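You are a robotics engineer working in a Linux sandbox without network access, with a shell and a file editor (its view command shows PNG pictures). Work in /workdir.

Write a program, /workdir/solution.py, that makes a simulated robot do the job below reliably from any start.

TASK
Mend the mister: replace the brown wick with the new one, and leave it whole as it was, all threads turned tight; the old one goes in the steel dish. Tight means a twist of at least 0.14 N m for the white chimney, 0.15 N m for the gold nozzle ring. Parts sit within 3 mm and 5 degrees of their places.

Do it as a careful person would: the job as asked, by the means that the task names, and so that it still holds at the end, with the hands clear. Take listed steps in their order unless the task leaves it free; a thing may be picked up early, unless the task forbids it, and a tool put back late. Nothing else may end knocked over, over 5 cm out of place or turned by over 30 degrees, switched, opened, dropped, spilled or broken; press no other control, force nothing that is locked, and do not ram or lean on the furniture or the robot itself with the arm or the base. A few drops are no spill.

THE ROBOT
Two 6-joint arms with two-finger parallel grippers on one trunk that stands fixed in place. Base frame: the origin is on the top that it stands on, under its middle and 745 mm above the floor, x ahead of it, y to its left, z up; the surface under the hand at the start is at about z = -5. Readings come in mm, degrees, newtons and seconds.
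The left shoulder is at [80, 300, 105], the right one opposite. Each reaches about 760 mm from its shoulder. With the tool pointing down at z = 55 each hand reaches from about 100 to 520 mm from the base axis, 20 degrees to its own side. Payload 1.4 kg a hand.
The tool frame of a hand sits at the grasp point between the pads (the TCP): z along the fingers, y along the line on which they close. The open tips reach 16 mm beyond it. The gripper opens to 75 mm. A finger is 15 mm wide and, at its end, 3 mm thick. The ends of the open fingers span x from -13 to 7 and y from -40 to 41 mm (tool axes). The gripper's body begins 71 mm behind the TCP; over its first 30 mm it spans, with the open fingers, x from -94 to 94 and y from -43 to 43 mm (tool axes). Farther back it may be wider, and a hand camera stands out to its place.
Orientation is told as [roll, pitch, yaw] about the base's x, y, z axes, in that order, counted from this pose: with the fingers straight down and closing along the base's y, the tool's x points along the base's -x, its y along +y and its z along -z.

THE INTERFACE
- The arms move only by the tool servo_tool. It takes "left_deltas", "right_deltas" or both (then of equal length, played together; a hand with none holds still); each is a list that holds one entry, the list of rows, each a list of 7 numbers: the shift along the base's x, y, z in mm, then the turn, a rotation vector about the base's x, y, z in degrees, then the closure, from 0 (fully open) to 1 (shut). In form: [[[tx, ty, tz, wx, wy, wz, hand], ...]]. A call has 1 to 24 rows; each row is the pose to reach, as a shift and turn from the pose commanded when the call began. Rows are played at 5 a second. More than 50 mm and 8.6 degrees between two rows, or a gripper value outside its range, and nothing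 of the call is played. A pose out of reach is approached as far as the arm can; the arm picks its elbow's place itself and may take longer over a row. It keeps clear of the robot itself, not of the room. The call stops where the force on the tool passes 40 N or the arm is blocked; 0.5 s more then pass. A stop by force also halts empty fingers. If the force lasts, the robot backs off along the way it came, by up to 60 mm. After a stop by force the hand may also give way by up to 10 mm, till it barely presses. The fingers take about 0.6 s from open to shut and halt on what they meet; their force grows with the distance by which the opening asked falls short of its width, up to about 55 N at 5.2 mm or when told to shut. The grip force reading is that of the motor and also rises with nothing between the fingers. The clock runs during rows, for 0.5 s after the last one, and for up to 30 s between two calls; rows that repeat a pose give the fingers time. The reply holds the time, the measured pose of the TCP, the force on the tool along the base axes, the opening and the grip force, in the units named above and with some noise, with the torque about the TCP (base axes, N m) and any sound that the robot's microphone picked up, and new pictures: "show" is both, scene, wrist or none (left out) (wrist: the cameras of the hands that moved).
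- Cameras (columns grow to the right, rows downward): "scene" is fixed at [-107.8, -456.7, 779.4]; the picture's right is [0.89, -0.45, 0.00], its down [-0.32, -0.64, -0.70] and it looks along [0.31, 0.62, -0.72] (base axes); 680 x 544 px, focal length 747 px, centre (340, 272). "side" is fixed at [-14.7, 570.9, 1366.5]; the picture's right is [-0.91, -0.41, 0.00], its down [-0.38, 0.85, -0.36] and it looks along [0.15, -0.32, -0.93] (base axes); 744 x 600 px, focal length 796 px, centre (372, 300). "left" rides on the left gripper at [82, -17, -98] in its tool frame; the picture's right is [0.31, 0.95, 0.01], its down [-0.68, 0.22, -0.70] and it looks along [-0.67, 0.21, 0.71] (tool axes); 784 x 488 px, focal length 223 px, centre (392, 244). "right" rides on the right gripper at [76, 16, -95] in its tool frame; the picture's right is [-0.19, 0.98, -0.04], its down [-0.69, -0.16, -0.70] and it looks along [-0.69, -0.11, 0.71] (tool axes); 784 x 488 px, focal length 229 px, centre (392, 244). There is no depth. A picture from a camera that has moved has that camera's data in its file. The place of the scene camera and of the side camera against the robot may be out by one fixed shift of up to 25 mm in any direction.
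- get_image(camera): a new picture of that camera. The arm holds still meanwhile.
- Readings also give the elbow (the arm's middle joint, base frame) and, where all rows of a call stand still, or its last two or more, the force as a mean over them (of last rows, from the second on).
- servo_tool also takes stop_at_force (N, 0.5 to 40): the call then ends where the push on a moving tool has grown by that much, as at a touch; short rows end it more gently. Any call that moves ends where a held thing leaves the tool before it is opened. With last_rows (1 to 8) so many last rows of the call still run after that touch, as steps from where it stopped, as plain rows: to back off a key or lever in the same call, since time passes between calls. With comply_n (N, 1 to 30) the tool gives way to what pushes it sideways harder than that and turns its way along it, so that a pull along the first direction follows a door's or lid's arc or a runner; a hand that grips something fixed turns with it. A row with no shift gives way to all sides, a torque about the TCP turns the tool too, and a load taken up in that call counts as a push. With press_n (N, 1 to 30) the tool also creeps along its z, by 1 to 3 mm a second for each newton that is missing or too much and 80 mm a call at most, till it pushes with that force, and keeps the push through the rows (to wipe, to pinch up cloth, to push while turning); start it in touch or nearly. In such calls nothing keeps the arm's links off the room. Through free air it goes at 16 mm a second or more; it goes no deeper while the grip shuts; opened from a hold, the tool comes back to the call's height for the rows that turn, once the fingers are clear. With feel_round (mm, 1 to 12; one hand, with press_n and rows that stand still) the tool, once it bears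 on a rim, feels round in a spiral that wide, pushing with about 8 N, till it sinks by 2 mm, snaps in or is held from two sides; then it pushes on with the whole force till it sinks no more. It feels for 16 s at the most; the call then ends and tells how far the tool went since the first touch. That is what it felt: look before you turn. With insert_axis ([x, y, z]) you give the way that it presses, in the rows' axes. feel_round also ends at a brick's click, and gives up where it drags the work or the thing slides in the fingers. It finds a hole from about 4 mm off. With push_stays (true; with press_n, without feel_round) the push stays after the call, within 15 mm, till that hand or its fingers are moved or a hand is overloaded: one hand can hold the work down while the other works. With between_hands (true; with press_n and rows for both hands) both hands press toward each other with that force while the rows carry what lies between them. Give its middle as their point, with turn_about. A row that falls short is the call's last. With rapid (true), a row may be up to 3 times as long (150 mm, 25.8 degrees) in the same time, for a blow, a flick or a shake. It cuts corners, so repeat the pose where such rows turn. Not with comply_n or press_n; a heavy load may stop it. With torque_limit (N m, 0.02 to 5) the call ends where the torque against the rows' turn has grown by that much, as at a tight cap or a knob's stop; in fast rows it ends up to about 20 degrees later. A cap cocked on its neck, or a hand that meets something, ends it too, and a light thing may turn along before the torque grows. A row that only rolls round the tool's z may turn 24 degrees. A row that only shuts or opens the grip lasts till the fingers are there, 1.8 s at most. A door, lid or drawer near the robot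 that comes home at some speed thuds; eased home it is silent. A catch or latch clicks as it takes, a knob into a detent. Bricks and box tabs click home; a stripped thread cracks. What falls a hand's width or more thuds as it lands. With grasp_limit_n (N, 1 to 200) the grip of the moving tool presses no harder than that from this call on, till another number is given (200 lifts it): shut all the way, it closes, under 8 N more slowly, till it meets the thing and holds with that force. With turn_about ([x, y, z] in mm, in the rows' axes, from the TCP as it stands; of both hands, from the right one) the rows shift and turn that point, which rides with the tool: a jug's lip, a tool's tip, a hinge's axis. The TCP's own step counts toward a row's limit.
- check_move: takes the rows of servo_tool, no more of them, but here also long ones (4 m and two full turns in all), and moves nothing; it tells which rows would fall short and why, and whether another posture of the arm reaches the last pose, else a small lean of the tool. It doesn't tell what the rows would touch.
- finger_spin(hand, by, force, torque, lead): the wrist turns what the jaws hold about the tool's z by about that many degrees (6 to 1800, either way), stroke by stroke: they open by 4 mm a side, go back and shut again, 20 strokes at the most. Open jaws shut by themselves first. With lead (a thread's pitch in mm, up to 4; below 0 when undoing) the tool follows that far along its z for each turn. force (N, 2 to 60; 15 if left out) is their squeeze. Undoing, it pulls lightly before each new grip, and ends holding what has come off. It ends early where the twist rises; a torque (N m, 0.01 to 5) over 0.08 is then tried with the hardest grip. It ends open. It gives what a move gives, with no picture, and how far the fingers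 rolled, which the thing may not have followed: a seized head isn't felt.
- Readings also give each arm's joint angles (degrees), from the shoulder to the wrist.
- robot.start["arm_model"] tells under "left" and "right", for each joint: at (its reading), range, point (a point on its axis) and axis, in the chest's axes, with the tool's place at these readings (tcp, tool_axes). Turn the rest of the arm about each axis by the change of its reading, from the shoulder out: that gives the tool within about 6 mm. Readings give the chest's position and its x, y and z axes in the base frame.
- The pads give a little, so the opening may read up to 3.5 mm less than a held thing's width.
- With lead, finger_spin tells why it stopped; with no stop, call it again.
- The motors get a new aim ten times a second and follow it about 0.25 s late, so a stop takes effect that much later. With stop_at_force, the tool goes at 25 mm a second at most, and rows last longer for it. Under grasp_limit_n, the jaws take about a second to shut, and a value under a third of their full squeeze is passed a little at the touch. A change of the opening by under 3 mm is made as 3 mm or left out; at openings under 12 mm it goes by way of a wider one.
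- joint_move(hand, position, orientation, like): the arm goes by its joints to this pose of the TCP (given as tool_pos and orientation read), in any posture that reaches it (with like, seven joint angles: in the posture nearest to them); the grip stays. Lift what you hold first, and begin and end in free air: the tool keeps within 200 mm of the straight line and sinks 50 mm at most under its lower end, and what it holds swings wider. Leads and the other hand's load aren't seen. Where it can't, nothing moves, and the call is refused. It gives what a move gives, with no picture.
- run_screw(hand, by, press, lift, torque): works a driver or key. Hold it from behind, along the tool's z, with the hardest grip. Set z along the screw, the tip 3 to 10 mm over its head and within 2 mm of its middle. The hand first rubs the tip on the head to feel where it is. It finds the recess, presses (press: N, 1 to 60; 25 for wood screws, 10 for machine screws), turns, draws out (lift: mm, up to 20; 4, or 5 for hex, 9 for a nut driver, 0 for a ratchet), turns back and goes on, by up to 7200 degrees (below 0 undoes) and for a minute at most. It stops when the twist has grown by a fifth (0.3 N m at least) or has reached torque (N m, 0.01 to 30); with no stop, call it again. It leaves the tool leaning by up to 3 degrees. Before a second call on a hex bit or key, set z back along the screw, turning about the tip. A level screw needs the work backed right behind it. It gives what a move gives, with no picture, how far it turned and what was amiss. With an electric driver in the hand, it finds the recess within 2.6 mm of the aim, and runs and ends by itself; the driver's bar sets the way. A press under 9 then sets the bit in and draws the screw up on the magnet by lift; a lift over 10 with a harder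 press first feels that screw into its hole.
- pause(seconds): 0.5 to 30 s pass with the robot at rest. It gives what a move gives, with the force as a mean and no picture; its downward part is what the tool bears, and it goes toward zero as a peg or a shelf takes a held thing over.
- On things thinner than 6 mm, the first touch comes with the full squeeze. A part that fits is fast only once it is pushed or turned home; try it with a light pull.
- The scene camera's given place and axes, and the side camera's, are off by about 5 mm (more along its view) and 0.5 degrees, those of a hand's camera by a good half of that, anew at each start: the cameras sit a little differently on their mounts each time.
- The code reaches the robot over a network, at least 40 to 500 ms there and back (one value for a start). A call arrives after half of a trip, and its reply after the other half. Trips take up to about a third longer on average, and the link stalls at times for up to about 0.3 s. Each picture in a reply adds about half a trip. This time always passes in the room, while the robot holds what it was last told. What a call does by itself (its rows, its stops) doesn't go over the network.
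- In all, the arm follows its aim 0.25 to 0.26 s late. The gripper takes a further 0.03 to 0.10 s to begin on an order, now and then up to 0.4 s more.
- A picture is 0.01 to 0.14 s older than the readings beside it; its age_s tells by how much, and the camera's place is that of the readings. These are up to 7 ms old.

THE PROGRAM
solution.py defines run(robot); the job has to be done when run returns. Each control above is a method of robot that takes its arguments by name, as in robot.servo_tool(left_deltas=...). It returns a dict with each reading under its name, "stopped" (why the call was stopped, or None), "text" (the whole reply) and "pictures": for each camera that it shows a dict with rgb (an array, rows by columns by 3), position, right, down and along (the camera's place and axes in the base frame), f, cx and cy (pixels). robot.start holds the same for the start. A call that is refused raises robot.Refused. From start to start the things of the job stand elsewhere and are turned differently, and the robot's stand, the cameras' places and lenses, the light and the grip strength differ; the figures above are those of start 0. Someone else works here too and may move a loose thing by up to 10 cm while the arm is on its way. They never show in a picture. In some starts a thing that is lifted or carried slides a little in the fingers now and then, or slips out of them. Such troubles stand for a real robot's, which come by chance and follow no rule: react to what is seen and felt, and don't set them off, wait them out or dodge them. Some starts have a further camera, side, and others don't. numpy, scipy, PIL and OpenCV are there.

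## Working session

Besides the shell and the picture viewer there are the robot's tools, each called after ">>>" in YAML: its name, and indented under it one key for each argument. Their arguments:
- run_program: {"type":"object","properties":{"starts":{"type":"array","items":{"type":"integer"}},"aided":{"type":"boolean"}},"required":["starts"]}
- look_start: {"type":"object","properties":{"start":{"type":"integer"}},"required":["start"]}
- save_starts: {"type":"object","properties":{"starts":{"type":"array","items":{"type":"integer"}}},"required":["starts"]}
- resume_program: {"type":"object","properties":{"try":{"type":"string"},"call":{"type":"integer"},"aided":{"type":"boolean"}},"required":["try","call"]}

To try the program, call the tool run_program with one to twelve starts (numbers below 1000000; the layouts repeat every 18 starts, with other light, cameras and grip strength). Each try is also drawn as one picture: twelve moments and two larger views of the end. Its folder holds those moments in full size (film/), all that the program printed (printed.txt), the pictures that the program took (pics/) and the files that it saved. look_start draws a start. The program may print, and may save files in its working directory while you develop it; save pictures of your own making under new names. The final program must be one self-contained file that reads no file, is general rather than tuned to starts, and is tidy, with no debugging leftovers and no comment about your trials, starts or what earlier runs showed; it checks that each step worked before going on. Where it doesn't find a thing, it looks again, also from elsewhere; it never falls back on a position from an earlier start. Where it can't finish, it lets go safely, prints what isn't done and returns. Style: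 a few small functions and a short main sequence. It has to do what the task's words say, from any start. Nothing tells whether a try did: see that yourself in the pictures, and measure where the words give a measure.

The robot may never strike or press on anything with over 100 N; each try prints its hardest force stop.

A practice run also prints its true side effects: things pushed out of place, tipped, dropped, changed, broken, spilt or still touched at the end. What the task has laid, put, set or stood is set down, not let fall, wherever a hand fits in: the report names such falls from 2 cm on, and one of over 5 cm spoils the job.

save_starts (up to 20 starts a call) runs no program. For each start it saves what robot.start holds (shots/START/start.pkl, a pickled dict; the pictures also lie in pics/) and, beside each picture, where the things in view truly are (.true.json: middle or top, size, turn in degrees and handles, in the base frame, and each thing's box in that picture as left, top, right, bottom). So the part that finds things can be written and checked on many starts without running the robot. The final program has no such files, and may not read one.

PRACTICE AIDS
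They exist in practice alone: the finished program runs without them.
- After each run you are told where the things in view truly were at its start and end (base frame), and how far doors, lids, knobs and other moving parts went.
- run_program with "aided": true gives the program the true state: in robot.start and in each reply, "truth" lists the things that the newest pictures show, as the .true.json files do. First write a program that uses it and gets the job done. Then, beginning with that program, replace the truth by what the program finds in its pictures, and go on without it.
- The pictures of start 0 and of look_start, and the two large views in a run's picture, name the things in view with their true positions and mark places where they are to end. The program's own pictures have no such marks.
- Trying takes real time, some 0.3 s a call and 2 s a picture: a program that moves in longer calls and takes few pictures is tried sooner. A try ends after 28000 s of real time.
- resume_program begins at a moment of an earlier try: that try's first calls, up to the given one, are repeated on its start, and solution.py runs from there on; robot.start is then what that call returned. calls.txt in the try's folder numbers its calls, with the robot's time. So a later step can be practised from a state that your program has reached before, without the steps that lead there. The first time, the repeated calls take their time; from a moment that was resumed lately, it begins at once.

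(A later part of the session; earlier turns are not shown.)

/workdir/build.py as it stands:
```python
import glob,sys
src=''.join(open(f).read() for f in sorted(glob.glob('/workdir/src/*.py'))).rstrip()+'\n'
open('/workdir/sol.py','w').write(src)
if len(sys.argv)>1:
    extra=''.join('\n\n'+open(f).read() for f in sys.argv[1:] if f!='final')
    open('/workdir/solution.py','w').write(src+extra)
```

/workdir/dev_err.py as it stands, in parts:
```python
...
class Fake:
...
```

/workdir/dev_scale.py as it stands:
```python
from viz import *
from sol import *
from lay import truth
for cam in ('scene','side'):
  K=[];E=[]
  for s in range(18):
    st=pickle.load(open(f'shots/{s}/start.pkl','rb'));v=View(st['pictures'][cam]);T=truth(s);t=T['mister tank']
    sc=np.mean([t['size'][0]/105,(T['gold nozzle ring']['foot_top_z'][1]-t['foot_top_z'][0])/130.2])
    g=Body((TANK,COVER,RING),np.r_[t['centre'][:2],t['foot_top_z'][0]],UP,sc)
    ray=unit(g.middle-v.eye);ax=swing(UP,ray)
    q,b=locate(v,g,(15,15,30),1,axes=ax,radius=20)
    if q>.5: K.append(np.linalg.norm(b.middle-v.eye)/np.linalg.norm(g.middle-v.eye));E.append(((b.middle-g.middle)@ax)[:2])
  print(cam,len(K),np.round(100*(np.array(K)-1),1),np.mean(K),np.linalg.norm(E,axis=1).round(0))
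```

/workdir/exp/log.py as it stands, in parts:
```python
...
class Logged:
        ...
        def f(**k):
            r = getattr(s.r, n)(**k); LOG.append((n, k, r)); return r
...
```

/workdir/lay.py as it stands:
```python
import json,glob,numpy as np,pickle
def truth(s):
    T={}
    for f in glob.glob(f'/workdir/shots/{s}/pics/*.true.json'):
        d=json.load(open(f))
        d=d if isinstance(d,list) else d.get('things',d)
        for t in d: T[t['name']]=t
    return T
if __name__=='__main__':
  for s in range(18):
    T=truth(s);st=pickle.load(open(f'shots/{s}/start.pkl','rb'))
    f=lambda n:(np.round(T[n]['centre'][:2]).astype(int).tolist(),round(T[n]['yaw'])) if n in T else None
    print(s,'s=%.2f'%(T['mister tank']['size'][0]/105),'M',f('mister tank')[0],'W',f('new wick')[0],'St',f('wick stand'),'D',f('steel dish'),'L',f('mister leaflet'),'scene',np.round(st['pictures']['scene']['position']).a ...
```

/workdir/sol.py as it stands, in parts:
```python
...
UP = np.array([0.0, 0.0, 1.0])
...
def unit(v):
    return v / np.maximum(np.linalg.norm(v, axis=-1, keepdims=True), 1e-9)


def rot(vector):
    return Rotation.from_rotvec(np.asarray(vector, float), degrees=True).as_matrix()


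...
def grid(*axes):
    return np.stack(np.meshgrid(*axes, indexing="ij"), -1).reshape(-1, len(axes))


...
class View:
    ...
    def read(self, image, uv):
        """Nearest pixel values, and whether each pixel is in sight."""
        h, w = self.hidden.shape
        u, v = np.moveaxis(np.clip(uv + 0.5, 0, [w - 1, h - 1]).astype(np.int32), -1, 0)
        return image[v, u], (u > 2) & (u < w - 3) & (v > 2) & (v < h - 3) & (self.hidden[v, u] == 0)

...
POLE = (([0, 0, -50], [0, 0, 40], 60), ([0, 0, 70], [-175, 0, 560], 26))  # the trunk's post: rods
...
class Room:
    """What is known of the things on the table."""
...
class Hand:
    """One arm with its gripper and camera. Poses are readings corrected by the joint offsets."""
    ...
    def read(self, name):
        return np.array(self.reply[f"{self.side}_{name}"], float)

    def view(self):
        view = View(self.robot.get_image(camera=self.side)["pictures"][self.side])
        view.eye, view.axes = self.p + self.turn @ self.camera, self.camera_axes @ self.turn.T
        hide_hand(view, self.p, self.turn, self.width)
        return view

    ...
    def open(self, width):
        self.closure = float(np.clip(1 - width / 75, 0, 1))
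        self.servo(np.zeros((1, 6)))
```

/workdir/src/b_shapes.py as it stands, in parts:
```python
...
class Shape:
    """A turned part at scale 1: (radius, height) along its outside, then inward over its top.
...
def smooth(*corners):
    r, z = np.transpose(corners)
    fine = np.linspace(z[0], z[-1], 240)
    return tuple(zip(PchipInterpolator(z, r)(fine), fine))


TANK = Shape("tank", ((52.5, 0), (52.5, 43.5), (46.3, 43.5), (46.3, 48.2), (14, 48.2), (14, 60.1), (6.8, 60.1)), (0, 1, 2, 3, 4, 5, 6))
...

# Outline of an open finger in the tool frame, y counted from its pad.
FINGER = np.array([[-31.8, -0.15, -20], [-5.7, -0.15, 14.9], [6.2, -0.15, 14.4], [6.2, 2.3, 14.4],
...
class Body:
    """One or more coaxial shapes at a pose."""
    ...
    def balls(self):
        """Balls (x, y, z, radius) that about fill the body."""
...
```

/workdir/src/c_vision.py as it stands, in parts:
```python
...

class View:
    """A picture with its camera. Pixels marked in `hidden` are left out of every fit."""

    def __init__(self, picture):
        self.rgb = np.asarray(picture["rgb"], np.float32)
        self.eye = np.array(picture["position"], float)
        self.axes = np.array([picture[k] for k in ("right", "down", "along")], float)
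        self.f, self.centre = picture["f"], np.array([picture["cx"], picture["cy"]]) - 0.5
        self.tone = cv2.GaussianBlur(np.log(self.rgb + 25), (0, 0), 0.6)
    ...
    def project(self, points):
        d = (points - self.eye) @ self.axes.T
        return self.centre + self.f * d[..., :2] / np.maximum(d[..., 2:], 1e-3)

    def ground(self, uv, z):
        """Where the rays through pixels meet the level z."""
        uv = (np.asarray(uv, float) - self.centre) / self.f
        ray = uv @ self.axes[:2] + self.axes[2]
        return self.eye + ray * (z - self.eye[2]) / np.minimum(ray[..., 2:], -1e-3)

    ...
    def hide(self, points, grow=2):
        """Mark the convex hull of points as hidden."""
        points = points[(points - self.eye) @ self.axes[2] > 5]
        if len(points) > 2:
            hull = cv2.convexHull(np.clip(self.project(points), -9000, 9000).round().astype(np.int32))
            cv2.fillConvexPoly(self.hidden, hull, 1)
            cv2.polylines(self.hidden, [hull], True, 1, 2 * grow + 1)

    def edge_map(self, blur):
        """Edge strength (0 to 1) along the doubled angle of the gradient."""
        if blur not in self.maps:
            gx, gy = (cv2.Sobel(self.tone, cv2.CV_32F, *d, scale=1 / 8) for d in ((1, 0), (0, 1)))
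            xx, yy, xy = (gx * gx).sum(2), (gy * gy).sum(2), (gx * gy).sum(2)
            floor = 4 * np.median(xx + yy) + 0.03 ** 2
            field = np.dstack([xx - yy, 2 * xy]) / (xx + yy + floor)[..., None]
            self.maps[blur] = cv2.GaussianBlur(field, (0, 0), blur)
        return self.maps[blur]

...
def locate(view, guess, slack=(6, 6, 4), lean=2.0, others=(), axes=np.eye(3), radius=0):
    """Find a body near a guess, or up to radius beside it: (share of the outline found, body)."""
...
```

```bash
cd /workdir; python3 - <<'E'
p='/workdir/src/b_shapes.py';s=open(p).read()
a=s.index('TANK = ');b=s.index('# Outline of an open finger')
s=s[:a]+'''TANK = Shape("tank", ((49, 0), (52.5, 3.4), (52.5, 44), (46.2, 44), (46.2, 48.6), (13.8, 48.6), (13.8, 60.5), (7, 60.5)),
             (1, 2, 3, 4, 5, 6, 7))
WICK = Shape("wick", ((3.6, 11.3), (4.6, 12.5), (4.6, 75.8), (3.6, 77)), (0, 3))
HEAD = Shape("mist head", ((12.4, 60.7), (12.4, 82.2), (11, 83.6), (8.4, 83.6)), (0, 1, 3))
CHIMNEY = Shape("chimney", ((18.9, 48.8), (18.9, 84.4), (8.5, 84.4), (8.5, 124.5), (6.3, 126.4), (3.6, 126.4)),
                (0, 1, 2, 3, 5))
DOME = smooth((52.3, 43.8), (51.8, 56), (50.1, 66), (45.7, 76), (39.4, 85), (30, 93), (21.5, 99.5), (16.3, 102.8))
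COVER = Shape("cover", DOME + ((16.3, 116.8), (9, 116.8)), (0, -3, -2, -1))
RING = Shape("nozzle ring", ((14.4, 116.8), (14.4, 130), (9, 130)), (0, 1, 2))

'''+s[b:]
open(p,'w').write(s)
E
python3 build.py; python3 dev_err.py runs/011_start8 runs/011_start14 | awk '{printf "%s ",$3}'; echo; python3 dev_cal.py | grep -v camrot; python3 dev_scale.py
```

```text
0.83 0.84 0.86 0.86 0.85 0.83 0.87 0.79 0.87 0.79 0.90 0.84 0.89 0.72 0.90 0.87 0.77 0.87 0.88 0.87 0.87 0.90 0.83 0.87 0.84 0.92 0.91 0.89 
_start8 none rms [1.86 4.06 0.77] [0.84 1.24] off [0. 0. 0. 0. 0. 0.] pos [ 0.86 -1.96  1.17] s% 0.0 [0. 0. 0.] 
_start8 off rms [0.83 1.01 0.88] [0.7  0.88] off [ 0.    0.6   0.2  -0.43  1.15  2.98] pos [ 3.65 -2.48 -1.69] s% 0.0 [0. 0. 0.] 
_start8 off+s rms [0.72 0.96 0.84] [0.68 0.88] off [ 0.    0.59  0.5  -0.72  1.17  2.93] pos [ 3.52 -1.98 -1.18] s% -0.87 [0. 0. 0.] 
start14 none rms [3.27 1.78 1.42] [1.21 1.44] off [0. 0. 0. 0. 0. 0.] pos [ 4.79 -7.15 -1.9 ] s% 0.0 [0. 0. 0.] 
start14 off rms [1.57 0.88 0.91] [0.97 0.89] off [ 0.    0.59 -0.88 -0.79 -1.22  0.35] pos [5.99 3.59 0.8 ] s% 0.0 [0. 0. 0.] 
start14 off+s rms [0.9  0.59 0.63] [0.99 0.82] off [ 0.    0.29 -1.49  0.16 -1.05  0.57] pos [3.79 0.06 7.42] s% -1.68 [0. 0. 0.] 
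scene 18 [ 0.2 -1.1  1.  -1.1  1.6  1.6  0.8  1.1 -0.1  0.4  2.2  0.8  0.9 -0.7  0.3 -0.2  1.6 -0.4] 1.0050046591937951 [25.  8. 31. 17. 15. 23. 21. 14. 10. 26. 18.  8. 26. 29.  3. 11. 16. 11.]
side 18 [ 0.   0.4 -0.2 -0.  -0.1  1.4  1.1  0.7  0.9  2.   0.8 -0.   1.4  2.6  0.4  0.1  0.6  0. ] 1.006753619541457 [27. 18. 28. 19. 16. 20. 13. 19. 11. 22. 18. 16. 25. 15. 18. 26. 16. 24.]
```

```bash
cd /workdir; cat > src/f_find.py <<'E'
# ---------------------------------------------------------------- finding things on the table

# The leaflet's larger drawings: place on its face (across, up), radius, darkness, warmth.
DRAWINGS = np.array([[-149, 195, 42, 1, -1], [-50, 175, 30, 0.35, -0.3], [51, 177, 30, 0.35, -0.3],
                     [152, 172, 26, 0.35, -0.3], [-157, 32, 24, 0.35, -0.3], [-154, 80, 26, 0.8, 1.5],
                     [-55, 52, 22, 0.3, 0.5], [47, 84, 38, 0.8, 1.5], [47, 32, 30, 1, -1], [149, 68, 45, 0.8, 1.5]])
LEAFLET = np.array([[side * 210, *edge] for side in (1, -1) for edge in ((-96, 0), (40, 268), (97, 0))])


def leaflet_scores(view, places, yaw):
    """How well the print shows in a picture with the leaflet at each place."""
    spots = grid(np.linspace(-190, 190, 13), np.linspace(18, 265, 9))
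    ink = np.clip((DRAWINGS[:, 2] - cdist(spots, DRAWINGS[:, :2])) / 24 + 0.5, 0, 1) @ DRAWINGS[:, 3:]
    turn = rot(UP * yaw)
    face = np.c_[spots[:, 0], 0.45 * spots[:, 1] - 96, 0.89 * spots[:, 1]] @ turn.T
    facing = unit(view.eye - places - face.mean(0)) @ turn @ [0, -0.89, 0.45] > 0.15
    colour, seen = view.read(view.colours, view.project(places[facing, None] + face))
    weight = seen[..., None] / np.maximum(seen.sum(1), 1)[:, None, None]
    a, b = (x - (x * weight).sum(1, keepdims=True) for x in (colour, ink))
    ab, aa, bb = ((x * y * weight).sum((1, 2)) for x, y in ((a, b), (a, a), (b, b)))
    scores = np.zeros(len(places))
    scores[facing] = ab / np.sqrt((aa + 0.02) * (bb + 0.05)) * np.sqrt(seen.mean(1))
    return scores


def find_leaflet(views, table, near=None):
    """The leaflet's foot centre and yaw, with a score from 0 up."""
    def best(places, yaws):
        places = np.c_[places, np.full(len(places), table)]
        scores = np.array([np.linalg.norm([np.maximum(leaflet_scores(v, places, yaw), 0) ** 1.5 for v in views], axis=0)
                           for yaw in yaws])
        i, j = np.unravel_index(scores.argmax(), scores.shape)
        return scores[i, j] ** (2 / 3), places[j], yaws[i]

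    place, yaw = near or best(grid(np.arange(0, 800, 22), np.arange(-700, 700, 22)), np.arange(0, 360, 10))[1:]
    return best(place[:2] + grid(*[np.arange(-48, 49, 6)] * 2), yaw + np.arange(-12, 13, 3))


def warm_spots(view, z, radius):
    """Places on level z that are warmer in colour than their surroundings, the clearest first."""
    top = view.overhead(z)
    warmth, seen = top.tone[..., 0] - top.tone[..., 2], np.float32(top.hidden == 0)
    far = np.linalg.norm(grid(*[np.arange(-40, 41) * CELL] * 2), axis=1).reshape(81, 81) / radius
    means = []
    for zone in (far < 0.8, (far > 1.5) & (far < 2)):
        total, share = (cv2.filter2D(x, -1, np.float32(zone / zone.sum())) for x in (warmth * seen, seen))
        means.append((total / np.maximum(share, 0.01), share))
    score = (means[0][0] - means[1][0]) * np.minimum(1.5 * means[0][1], 1) * (means[1][1] > 0.2)
    v, u = np.nonzero((score == cv2.dilate(score, np.ones((25, 25)))) & (score > 0.12))
    return sorted(zip(score[v, u], top.ground(np.c_[u, v], z)), key=lambda spot: -spot[0])


def find_tray(view, z, sizes, corner):
    """The best rounded rectangle on level z: (score, centre, yaw, size)."""
    top = view.overhead(z)
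    field = top.edge_map(1.2) * (top.hidden == 0)[..., None]
    cells = grid(*[np.arange(-36, 37) * CELL] * 2)[:, ::-1] * [1, -1]
    found = []
    for size in sizes:
        for yaw in range(0, 180, 9):
            out = np.abs(cells @ rot(UP * yaw)[:2, :2]) - np.array(size) / 2 + corner
            gap = (np.linalg.norm(np.maximum(out, 0), axis=1) + np.minimum(out.max(1), 0) - corner).reshape(73, 73)
            gy, gx = np.gradient(gap / CELL)
            rim = np.exp(-(gap / CELL) ** 2)
            score = sum(cv2.filter2D(field[..., i], -1, np.float32(k * rim / rim.sum()))
                        for i, k in enumerate((gx * gx - gy * gy, 2 * gx * gy)))
            _, peak, _, where = cv2.minMaxLoc(score)
            found.append((peak, top.ground(where, z), yaw, size))
    return max(found, key=lambda f: f[0])


E
python3 - <<'E'
p='/workdir/src/c_vision.py';s=open(p).read()
s=s.replace('''    def edge_map(self''','''    def hide_balls(self, balls):
        for *centre, radius in balls:
            self.hide(centre + radius * unit(grid(*[(-1, 0, 1)] * 3)))

    def overhead(self, z):
        """The picture laid flat on level z, as seen from far above, CELL mm to a pixel."""
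        top = View({"rgb": np.zeros((500, 380, 3)), "position": [330, 0, z + 1e5], "right": [1, 0, 0],
                    "down": [0, -1, 0], "along": -UP, "f": 1e5 / CELL, "cx": 190, "cy": 250})
        uv = self.project(top.ground(grid(np.arange(500), np.arange(380))[:, ::-1], z)).reshape(500, 380, 2)
        soft = cv2.GaussianBlur(self.tone, (0, 0), 0.7)
        top.tone = cv2.remap(soft, np.float32(np.clip(uv, -9, 9000)), None, cv2.INTER_LINEAR, borderMode=cv2.BORDER_REPLICATE)
        top.hidden = np.uint8(~self.read(self.hidden, uv)[1])
        return top

    @cached_property
    def colours(self):
        """Darkness and warmth, blurred."""
        tone = cv2.GaussianBlur(self.tone, (0, 0), 5)
        return np.dstack([-tone.mean(2), 1.5 * (tone[..., 0] - tone[..., 2])])

    def edge_map(self''')
s=s.replace("class View:","CELL = 3.0\n\n\nclass View:")
s=s.replace("floor = 4 * np.median(xx + yy)","floor = 4 * np.median((xx + yy)[self.hidden == 0][::7].tolist() + [0])")
open(p,'w').write(s)
E
python3 build.py
cat > dev_find.py <<'E'
from dev_err import *
from lay import truth
import sys
def startviews(s,st=None):
    st=st or pickle.load(open(f'shots/{s}/start.pkl','rb'));rb=Fake(st);H={k:Hand(rb,k,Room()) for k in('left','right')};V={}
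    for k,c in st['pictures'].items():
        if k in H: rb.pic={'pictures':{k:c}};v=H[k].view()
        else: v=View(c)
        for kk,h in H.items():
            if kk!=k: v.hide_balls(h.balls(h.q[None])[0])
            v.hide(h.arm.base+grid([-45,45],[-108,108],[0,15]));v.hide_balls([[*(h.arm.base+55*UP),50]])
        for a,b,r in POLE: v.hide_balls(np.c_[np.linspace(a,b,20)[10*(r>50):],np.full(20-10*(r>50),r+3)])
        V[k]=v
    return V
if __name__=='__main__':
  for s in range(int(sys.argv[1]),18,2):
    V=startviews(s);T=truth(s);t0=time.time();out=f'{s} '
    for keys in (('scene','left','right'),('scene','left','right','side')):
        q,p,yaw=find_leaflet([V[k] for k in keys],-4);l=T.get('mister leaflet')
        out+='| %.2f %s %d '%(q,(p[:2]-l['centre'][:2]).round() if l else p,(yaw-(l['yaw'] if l else 0)+180)%360-180)
    print(out,[round(float(leaflet_scores(v,p[None],yaw)[0]),2) for v in V.values()],'%.0fs'%(time.time()-t0),flush=True)
  print(list(V))
E
export OMP_NUM_THREADS=1 OPENBLAS_NUM_THREADS=1; (python3 dev_find.py 0 > o0.txt &  python3 dev_find.py 1 > o1.txt; wait); sort -n o0.txt o1.txt
```

```text
0 | 0.70 [13. -3.] 0 | 0.79 [25.  3.] 0  [0.66, -0.05, 0.32, 0.55] 6s
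['scene', 'right', 'left', 'side']
['scene', 'right', 'left', 'side']
1 | 0.70 [-11. -19.] -2 | 0.85 [-11. -19.] -2  [0.69, 0.0, 0.2, 0.65] 5s
2 | 0.47 [-57. 415.] 105 | 0.74 [ 3. 31.] 1  [0.3, 0.0, 0.02, 0.72] 5s
3 | 0.65 [9. 1.] 2 | 0.76 [ -7. -21.] -4  [0.6, 0.0, 0.22, 0.6] 5s
4 | 0.75 [-3.  7.] -2 | 0.89 [3. 7.] -2  [0.73, 0.17, 0.24, 0.65] 5s
5 | 0.65 [-14.  22.] -1 | 0.84 [-14.  16.] -1  [0.64, 0.0, 0.16, 0.69] 5s
6 | 0.72 [ 18. -16.] -1 | 0.87 [  6. -16.] -1  [0.65, 0.0, 0.36, 0.7] 5s
7 | 0.61 [-17.  -4.] -2 | 0.83 [-11. -20.] -2  [0.56, 0.0, 0.05, 0.73] 5s
8 | 0.44 [-264.  231.] 74 | 0.77 [10. -5.] 0  [0.29, 0.0, 0.15, 0.76] 5s
9 | 0.68 [ 5. 12.] -1 | 0.87 [ 5. 18.] -1  [0.66, 0.0, 0.26, 0.7] 5s
10 | 0.65 [28. -3.] -1 | 0.74 [24. -3.] -1  [0.63, 0.0, 0.07, 0.55] 5s
11 | 0.73 [-24.   6.] -1 | 0.89 [-18.   0.] -1  [0.72, 0.0, 0.12, 0.69] 5s
12 | 0.67 [ 12. -21.] 0 | 0.79 [ 12. -21.] 0  [0.61, 0.14, 0.41, 0.57] 6s
13 | 0.58 [-7. 26.] -1 | 0.74 [-13.  16.] -1  [0.56, 0.0, 0.24, 0.6] 5s
14 | 0.70 [-2.  0.] -2 | 0.75 [-2.  0.] -2  [0.61, 0.49, 0.0, 0.42] 6s
15 | 0.54 [-2. 11.] 1 | 0.75 [-32. -13.] 1  [0.48, -0.02, 0.02, 0.67] 5s
16 | 0.80 [-5. 12.] 1 | 0.94 [-9. 12.] 2  [0.7, 0.0, 0.56, 0.67] 6s
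17 | 0.36 [314 -52  -4] -153 | 0.42 [ 258 -134   -4] 154  [0.35, 0.0, 0.0, 0.31] 6s
```

```bash
cd /workdir
python3 - <<'E'
p='/workdir/src/f_find.py';s=open(p).read()
s=s.replace("grid(np.arange(0, 800, 22), np.arange(-700, 700, 22))","grid(np.arange(-500, 800, 24), np.arange(-700, 700, 24))")
open(p,'w').write(s)
p='/workdir/src/c_vision.py';s=open(p).read()
s=s.replace('np.zeros((500, 380, 3)), "position": [330, 0, z + 1e5]','np.zeros((500, 500, 3)), "position": [150, 0, z + 1e5]').replace('"cx": 190','"cx": 250').replace("np.arange(380))[:, ::-1], z)).reshape(500, 380, 2)","np.arange(500))[:, ::-1], z)).reshape(500, 500, 2)")
open(p,'w').write(s)
E
python3 build.py
cat > dev_find2.py <<'E'
from dev_find import *
for s in range(int(sys.argv[1]),18,2):
    V=startviews(s);T=truth(s);t0=time.time();out=f'{s:2d} ';M=np.array(T['mister tank']['centre'][:2])
    for k in ('scene','side'):
        v=V[k];sp=warm_spots(v,75,52)[:4];out+=k[:2]+' M'
        best=(0,None)
        for w,p in sp:
            q,b=max((locate(v,Body((TANK,COVER,RING),np.r_[p[:2],-4],UP,sc),(10,10,8),.7,radius=20) for sc in (1.0,1.07,1.14)),key=lambda f:f[0])
            out+=' (%.2f %.2f %d)'%(w,q,np.linalg.norm(b.origin[:2]-M))
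            if q>best[0]: best=q,b
        out+=' s%.2f/%.2f '%(best[1].scale,T['mister tank']['size'][0]/105)
    print(out,'%.0fs'%(time.time()-t0),flush=True)
    out='     ';W=np.array(T.get('wick stand',T['new wick'])['centre'][:2]);D=np.array(T['steel dish']['centre'][:2]);t0=time.time()
    l=T.get('mister leaflet')
    if l: lp,ly=np.r_[l['centre'][:2],-4],l['yaw']
    else: q,lp,ly=find_leaflet(list(V.values()),-4);print(q,lp,ly)
    for k,v in V.items():
        v.hide(LEAFLET@rot(UP*ly).T+lp,12);v.hide_balls([[*M,45,80],[*M,100,65]])
        sp=warm_spots(v,6,42)[:2];out+=k[:2]+' S'+''.join('(%.2f %d)'%(w,np.linalg.norm(p[:2]-W)) for w,p in sp)
        v.hide_balls([[*W,10,75]])
        q,p,yaw,size=find_tray(v,16,grid((138,150,162),(102,117)),18);out+=' D(%.2f %d %d) | '%(q,np.linalg.norm(p[:2]-D),(yaw-T['steel dish']['yaw']+90)%180-90)
    print(out,'%.0fs'%(time.time()-t0),flush=True)
E
export OMP_NUM_THREADS=1 OPENBLAS_NUM_THREADS=1; (python3 dev_find2.py 0 > o0.txt &  python3 dev_find2.py 1 > o1.txt; wait); cat o0.txt o1.txt
```

```text
 0 sc M (0.59 0.87 22) (0.47 0.51 313) (0.38 0.52 309) (0.30 0.38 216) s1.00/1.00 si M (0.53 0.91 27) (0.37 0.58 308) (0.29 0.46 153) (0.28 0.63 322) s1.00/1.00  4s
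     sc S(0.30 15) D(0.61 24 3) | ri S D(0.34 999 -15) | le S D(0.45 28 3) | si S(0.29 19)(0.22 577) D(0.79 24 3) |  10s
 2 sc M (0.53 0.87 29) (0.35 0.73 221) (0.25 0.65 228) (0.23 0.59 248) s1.00/1.05 si M (0.49 0.87 28) (0.38 0.54 237) (0.30 0.51 261) (0.17 0.48 380) s1.07/1.05  4s
     sc S(0.37 29)(0.13 300) D(0.69 36 0) | ri S D(0.30 562 9) | le S D(0.32 542 -81) | si S D(0.79 35 0) |  10s
 4 sc M (0.53 0.87 14) (0.51 0.58 260) (0.41 0.53 292) (0.29 0.56 185) s1.07/1.09 si M (0.54 0.92 16) (0.51 0.57 289) (0.41 0.46 316) (0.37 0.34 164) s1.07/1.09  4s
     sc S(0.35 40) D(0.36 340 -27) | ri S D(0.41 959 9) | le S D(0.22 434 -81) | si S(0.37 3) D(0.56 28 0) |  10s
 6 sc M (0.52 0.85 21) (0.41 0.53 258) (0.31 0.59 291) (0.29 0.36 216) s1.07/1.08 si M (0.52 0.90 14) (0.43 0.57 242) (0.33 0.56 256) (0.32 0.48 207) s1.07/1.08  2s
     sc S(0.27 23)(0.12 424) D(0.36 126 -47) | ri S D(0.30 954 7) | le S D(0.38 650 16) | si S(0.29 9) D(0.56 17 -2) |  9s
 8 sc M (0.48 0.89 13) (0.33 0.42 291) (0.15 0.26 327) s1.07/1.06 si M (0.62 0.91 17) (0.52 0.61 221) (0.40 0.60 184) (0.24 0.58 255) s1.07/1.06  3s
     sc S(0.36 26)(0.15 352) D(0.43 42 -2) | ri S D(0.26 988 7) | le S D(0.32 30 -2) | si S(0.15 273) D(0.77 9 -2) |  10s
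10 sc M (0.38 0.80 38) (0.35 0.45 272) (0.32 0.50 220) (0.24 0.47 263) s1.14/1.12 si M (0.41 0.67 295) (0.40 0.67 19) (0.35 0.93 27) (0.22 0.57 250) s1.14/1.12  3s
     sc S(0.21 70) D(0.76 6 -3) | ri S D(0.33 1076 -12) | le S D(0.24 467 -3) | si S(0.13 336)(0.13 321) D(0.45 869 -12) |  10s
12 sc M (0.64 0.86 25) (0.47 0.56 261) (0.40 0.33 239) (0.38 0.50 269) s1.00/1.04 si M (0.51 0.80 25) (0.35 0.58 219) (0.31 0.71 265) (0.21 0.64 276) s1.00/1.04  3s
     sc S(0.41 36)(0.19 868) D(0.34 503 57) | ri S D(0.42 880 -33) | le S D(0.27 24 84) | si S(0.34 34)(0.18 466) D(0.50 24 3) |  10s
14 sc M (0.51 0.87 13) s1.07/1.05 si M (0.58 0.89 18) (0.33 0.68 358) (0.29 0.55 388) (0.17 0.48 206) s1.07/1.05  3s
     sc S D(0.75 11 -3) | ri S(0.22 29) D(0.20 270 87) | le S D(0.37 634 6) | si S(0.30 9) D(0.63 24 -3) |  10s
16 sc M (0.50 0.70 17) (0.38 0.56 262) (0.31 0.38 284) (0.29 0.52 245) s1.07/1.11 si M (0.55 0.76 15) (0.45 0.66 271) (0.39 0.49 281) (0.32 0.59 238) s1.14/1.11  2s
     sc S(0.32 11) D(0.39 959 81) | ri S D(0.36 1069 -9) | le S D(0.47 18 0) | si S(0.37 19) D(0.78 15 0) |  10s
 1 sc M (0.43 0.87 15) (0.41 0.51 412) (0.29 0.46 453) (0.19 0.70 258) s1.14/1.15 si M (0.47 0.82 14) (0.42 0.29 411) (0.41 0.51 368) (0.25 0.60 322) s1.07/1.15  5s
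     sc S(0.41 41)(0.17 446) D(0.66 33 -2) | ri S D(0.48 1092 61) | le S D(0.53 12 -2) | si S(0.40 46)(0.22 337) D(0.38 625 -29) |  10s
 3 sc M (0.49 0.85 18) (0.39 0.56 229) (0.32 0.49 166) (0.27 0.57 435) s1.14/1.13 si M (0.53 0.91 17) (0.37 0.64 235) (0.31 0.44 365) (0.28 0.60 179) s1.14/1.13  2s
     sc S(0.28 28) D(0.37 446 -9) | ri S D(0.47 972 -9) | le S D(0.35 14 9) | si S(0.28 6) D(0.59 10 0) |  10s
 5 sc M (0.51 0.90 23) (0.33 0.43 249) (0.22 0.47 281) (0.16 0.45 288) s1.00/1.04 si M (0.46 0.84 31) (0.29 0.48 252) (0.18 0.45 296) (0.12 0.43 283) s1.07/1.04  3s
     sc S(0.35 19)(0.14 380) D(0.61 22 0) | ri S D(0.34 635 9) | le S D(0.39 439 18) | si S(0.30 20) D(0.72 15 0) |  10s
 7 sc M (0.62 0.90 22) (0.49 0.51 362) (0.32 0.31 267) (0.22 0.42 364) s1.07/1.06 si M (0.54 0.86 19) (0.43 0.61 430) (0.32 0.60 390) (0.23 0.48 270) s1.07/1.06  2s
     sc S(0.31 10) D(0.84 13 -1) | ri S D(0.30 493 17) | le S(0.14 492) D(0.70 11 8) | si S(0.28 32) D(0.64 11 -1) |  10s
 9 sc M (0.53 0.87 23) (0.17 0.48 319) (0.17 0.34 249) (0.12 0.38 510) s1.14/1.14 si M (0.37 0.48 256) (0.31 0.47 232) (0.30 0.34 339) (0.25 0.93 26) s1.14/1.14  5s
     sc S(0.23 49)(0.14 746) D(0.68 14 0) | ri S D(0.33 1137 63) | le S D(0.48 754 -36) | si S(0.30 15) D(0.33 157 45) |  10s
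11 sc M (0.47 0.82 9) (0.35 0.28 282) (0.33 0.52 260) (0.29 0.49 261) s1.07/1.06 si M (0.48 0.86 15) (0.39 0.63 266) (0.31 0.54 299) (0.29 0.43 218) s1.07/1.06  3s
     sc S(0.36 18) D(0.51 17 -2) | ri S D(0.33 600 -11) | le S D(0.39 374 -2) | si S(0.30 27) D(0.44 897 79) |  10s
13 sc M (0.44 0.87 31) (0.31 0.57 185) (0.30 0.32 140) (0.26 0.58 247) s1.07/1.05 si M (0.59 0.83 14) (0.32 0.50 151) (0.28 0.59 192) (0.20 0.62 243) s1.00/1.05  2s
     sc S(0.31 19) D(0.44 281 -20) | ri S D(0.32 1007 -20) | le S D(0.35 36 -2) | si S(0.35 7) D(0.76 18 -2) |  10s
15 sc M (0.46 0.90 35) (0.39 0.48 288) (0.33 0.37 292) (0.18 0.49 358) s1.00/1.04 si M (0.52 0.79 24) (0.46 0.53 307) (0.33 0.57 296) (0.32 0.46 192) s1.00/1.04  3s
     sc S(0.35 22) D(0.45 58 1) | ri S D(0.32 1111 10) | le S D(0.34 297 -80) | si S(0.31 21) D(0.50 30 1) |  10s
17 sc M (0.55 0.88 21) (0.50 0.67 330) (0.35 0.40 372) (0.33 0.35 193) s1.07/1.10 si M (0.56 0.85 25) (0.38 0.63 329) (0.35 0.50 207) (0.27 0.60 355) s1.07/1.10  3s
0.9241911915692838 [-194 -256   -4] 87
     sc S(0.32 17) D(0.59 26 -4) | ri S D(0.39 897 23) | le S D(0.43 1069 -58) | si S(0.33 23) D(0.40 535 -67) |  15s
```

```bash
cd /workdir && wc -l src/*.py && cat build.py && cat src/a_head.py src/b_shapes.py
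```

```text
   56 src/a_head.py
  126 src/b_shapes.py
  222 src/c_vision.py
   96 src/d_arm.py
  135 src/e_hand.py
   71 src/f_find.py
  706 total
import glob,sys
src=''.join(open(f).read() for f in sorted(glob.glob('/workdir/src/*.py'))).rstrip()+'\n'
open('/workdir/sol.py','w').write(src)
if len(sys.argv)>1:
    extra=''.join('\n\n'+open(f).read() for f in sys.argv[1:] if f!='final')
    open('/workdir/solution.py','w').write(src+extra)
"""Change the wick of the oil mister.

The mister is taken apart (ring, cover, chimney, mist head, wick), the parts are stood on the
table, the wicks are swapped and everything is put back. Each round part is found by fitting
its outline to the hand camera's picture. Lengths are in mm, angles in degrees.
"""
from dataclasses import dataclass, replace
from functools import cached_property

import cv2
import numpy as np
from scipy.interpolate import PchipInterpolator
from scipy.spatial.distance import cdist
from scipy.spatial.transform import Rotation

UP = np.array([0.0, 0.0, 1.0])
DOWN = np.diag([-1.0, 1.0, -1.0])


class Failed(Exception):
    """A step could not be done."""


def unit(v):
    return v / np.maximum(np.linalg.norm(v, axis=-1, keepdims=True), 1e-9)


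def rot(vector):
    return Rotation.from_rotvec(np.asarray(vector, float), degrees=True).as_matrix()


def rotvec(matrix):
    return Rotation.from_matrix(matrix).as_rotvec(degrees=True)


def angle(a, b):
    return np.degrees(np.arctan2(np.linalg.norm(np.cross(a, b)), np.dot(a, b)))


def swing(a, b):
    """The shortest rotation that takes direction a to direction b."""
    return rot(unit(np.cross(a, b)) * angle(a, b))


def heading(degrees):
    return rot(UP * degrees)[:, 0]


def bearing(v):
    return np.degrees(np.arctan2(v[..., 1], v[..., 0]))


def grid(*axes):
    return np.stack(np.meshgrid(*axes, indexing="ij"), -1).reshape(-1, len(axes))


# ---------------------------------------------------------------- shapes

@dataclass(frozen=True)
class Shape:
    """A turned part at scale 1: (radius, height) along its outside, then inward over its top.

    Heights are those in the assembled mister, so assembled parts share one origin.
    """
    name: str
    profile: tuple
    rims: tuple  # the corners of the profile that show as lines

    @property
    def foot(self):
        return self.profile[0][1]

    @property
    def top(self):
        return self.profile[-1][1]

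    @property
    def radius(self):
        return max(r for r, _ in self.profile)

    @cached_property
    def samples(self):
        """Points (radius, height, angle) round the rims, and (radius, height, slope) up the flanks."""
        corners = np.array(self.profile, float)
        rims = [grid([r], [z], np.arange(0.5, n) * 2 * np.pi / n)
                for r, z in corners[list(self.rims)] for n in [int(5 * r) + 12]]
        flanks = []
        for a, b in zip(corners, corners[1:]):
            n = int(b[1] - a[1]) + 1
            if b[1] > a[1] and (n > 2 or len(corners) > 20):
                along = a + (b - a) * np.arange(0.5, n)[:, None] / n
                flanks.append(np.c_[along, np.full(n, (b[0] - a[0]) / (b[1] - a[1]))])
        return np.vstack(rims), np.vstack(flanks)


def smooth(*corners):
    r, z = np.transpose(corners)
    fine = np.linspace(z[0], z[-1], 240)
    return tuple(zip(PchipInterpolator(z, r)(fine), fine))


TANK = Shape("tank", ((49, 0), (52.5, 3.4), (52.5, 44), (46.2, 44), (46.2, 48.6), (13.8, 48.6), (13.8, 60.5), (7, 60.5)),
             (1, 2, 3, 4, 5, 6, 7))
WICK = Shape("wick", ((3.6, 11.3), (4.6, 12.5), (4.6, 75.8), (3.6, 77)), (0, 3))
HEAD = Shape("mist head", ((12.4, 60.7), (12.4, 82.2), (11, 83.6), (8.4, 83.6)), (0, 1, 3))
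CHIMNEY = Shape("chimney", ((18.9, 48.8), (18.9, 84.4), (8.5, 84.4), (8.5, 124.5), (6.3, 126.4), (3.6, 126.4)),
                (0, 1, 2, 3, 5))
DOME = smooth((52.3, 43.8), (51.8, 56), (50.1, 66), (45.7, 76), (39.4, 85), (30, 93), (21.5, 99.5), (16.3, 102.8))
COVER = Shape("cover", DOME + ((16.3, 116.8), (9, 116.8)), (0, -3, -2, -1))
RING = Shape("nozzle ring", ((14.4, 116.8), (14.4, 130), (9, 130)), (0, 1, 2))

# Outline of an open finger in the tool frame, y counted from its pad.
FINGER = np.array([[-31.8, -0.15, -20], [-5.7, -0.15, 14.9], [6.2, -0.15, 14.4], [6.2, 2.3, 14.4],
                   [6.8, 6.7, -13], [6.8, 16.5, -36]])


@dataclass
class Body:
    """One or more coaxial shapes at a pose."""
    shapes: tuple
    origin: np.ndarray
    axis: np.ndarray
    scale: float

    def at(self, height):
        return self.origin + self.axis * self.scale * height

    @property
    def middle(self):
        return self.at((self.shapes[0].foot + self.shapes[-1].top) / 2)

    def shifted(self, shift, by=(0, 0, 0)):
        """The same body shifted, and turned about its middle."""
        return self.moved(rot(by), self.middle + shift - rot(by) @ self.middle)

    def placed(self, height, point, axis=None):
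        """The same body with the given height of its axis at the given point."""
        axis = self.axis if axis is None else axis
        return replace(self, origin=point - axis * self.scale * height, axis=axis)

    def moved(self, turn, shift):
        return replace(self, origin=turn @ self.origin + shift, axis=turn @ self.axis)

    def local(self, points):
        """Radius and height of points, at scale 1."""
        d = (points - self.origin) / self.scale
        z = d @ self.axis
        return np.sqrt(np.maximum((d * d).sum(-1) - z * z, 0)), z

    def holds(self, points, margin=-0.3):
        r, z = self.local(points)
        inside = np.zeros(z.shape, bool)
        for shape in self.shapes:
            rs, zs = np.array(shape.profile).T
            inside |= r < np.interp(z, zs + 1e-4 * np.arange(len(zs)), rs, left=-99, right=-99) + margin
        return inside

    def balls(self):
        """Balls (x, y, z, radius) that about fill the body."""
        balls = []
        for shape in self.shapes:
            r = min(shape.radius, (shape.top - shape.foot) / 2, 18.8)
            ring = [heading(a) * (shape.radius - r) for a in range(0, 360, 45)] if shape.radius > r + 2 else [0 * UP]
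            for z in np.linspace(shape.foot + r, shape.top - r, 2 + int((shape.top - shape.foot) / 30)):
                balls += [[*(self.at(z) + self.scale * swing(UP, self.axis) @ out), self.scale * r] for out in ring]
        return np.array(balls)

    def outline(self, eye):
        """Points on the rims and flanks as seen from eye, with their tangents."""
        (far,), (high,) = self.local(eye[None])
        u = unit(eye - self.at(high) + 1e-6)
        v = np.cross(self.axis, u)
        rows = []
        for rims, flanks in (shape.samples for shape in self.shapes):
            r, z, slope = flanks.T
            cos = (r + slope * (high - z)) / max(far, 1e-6)
            rows += [rims] + [np.c_[r, z, side * np.arccos(np.clip(cos, -1, 1))][np.abs(cos) < 1] for side in (1, -1)]
        r, z, t = np.vstack(rows).T[:, :, None]
        points = self.origin + self.scale * (r * (np.cos(t) * u + np.sin(t) * v) + z * self.axis)
        return points, np.cos(t) * v - np.sin(t) * u
```

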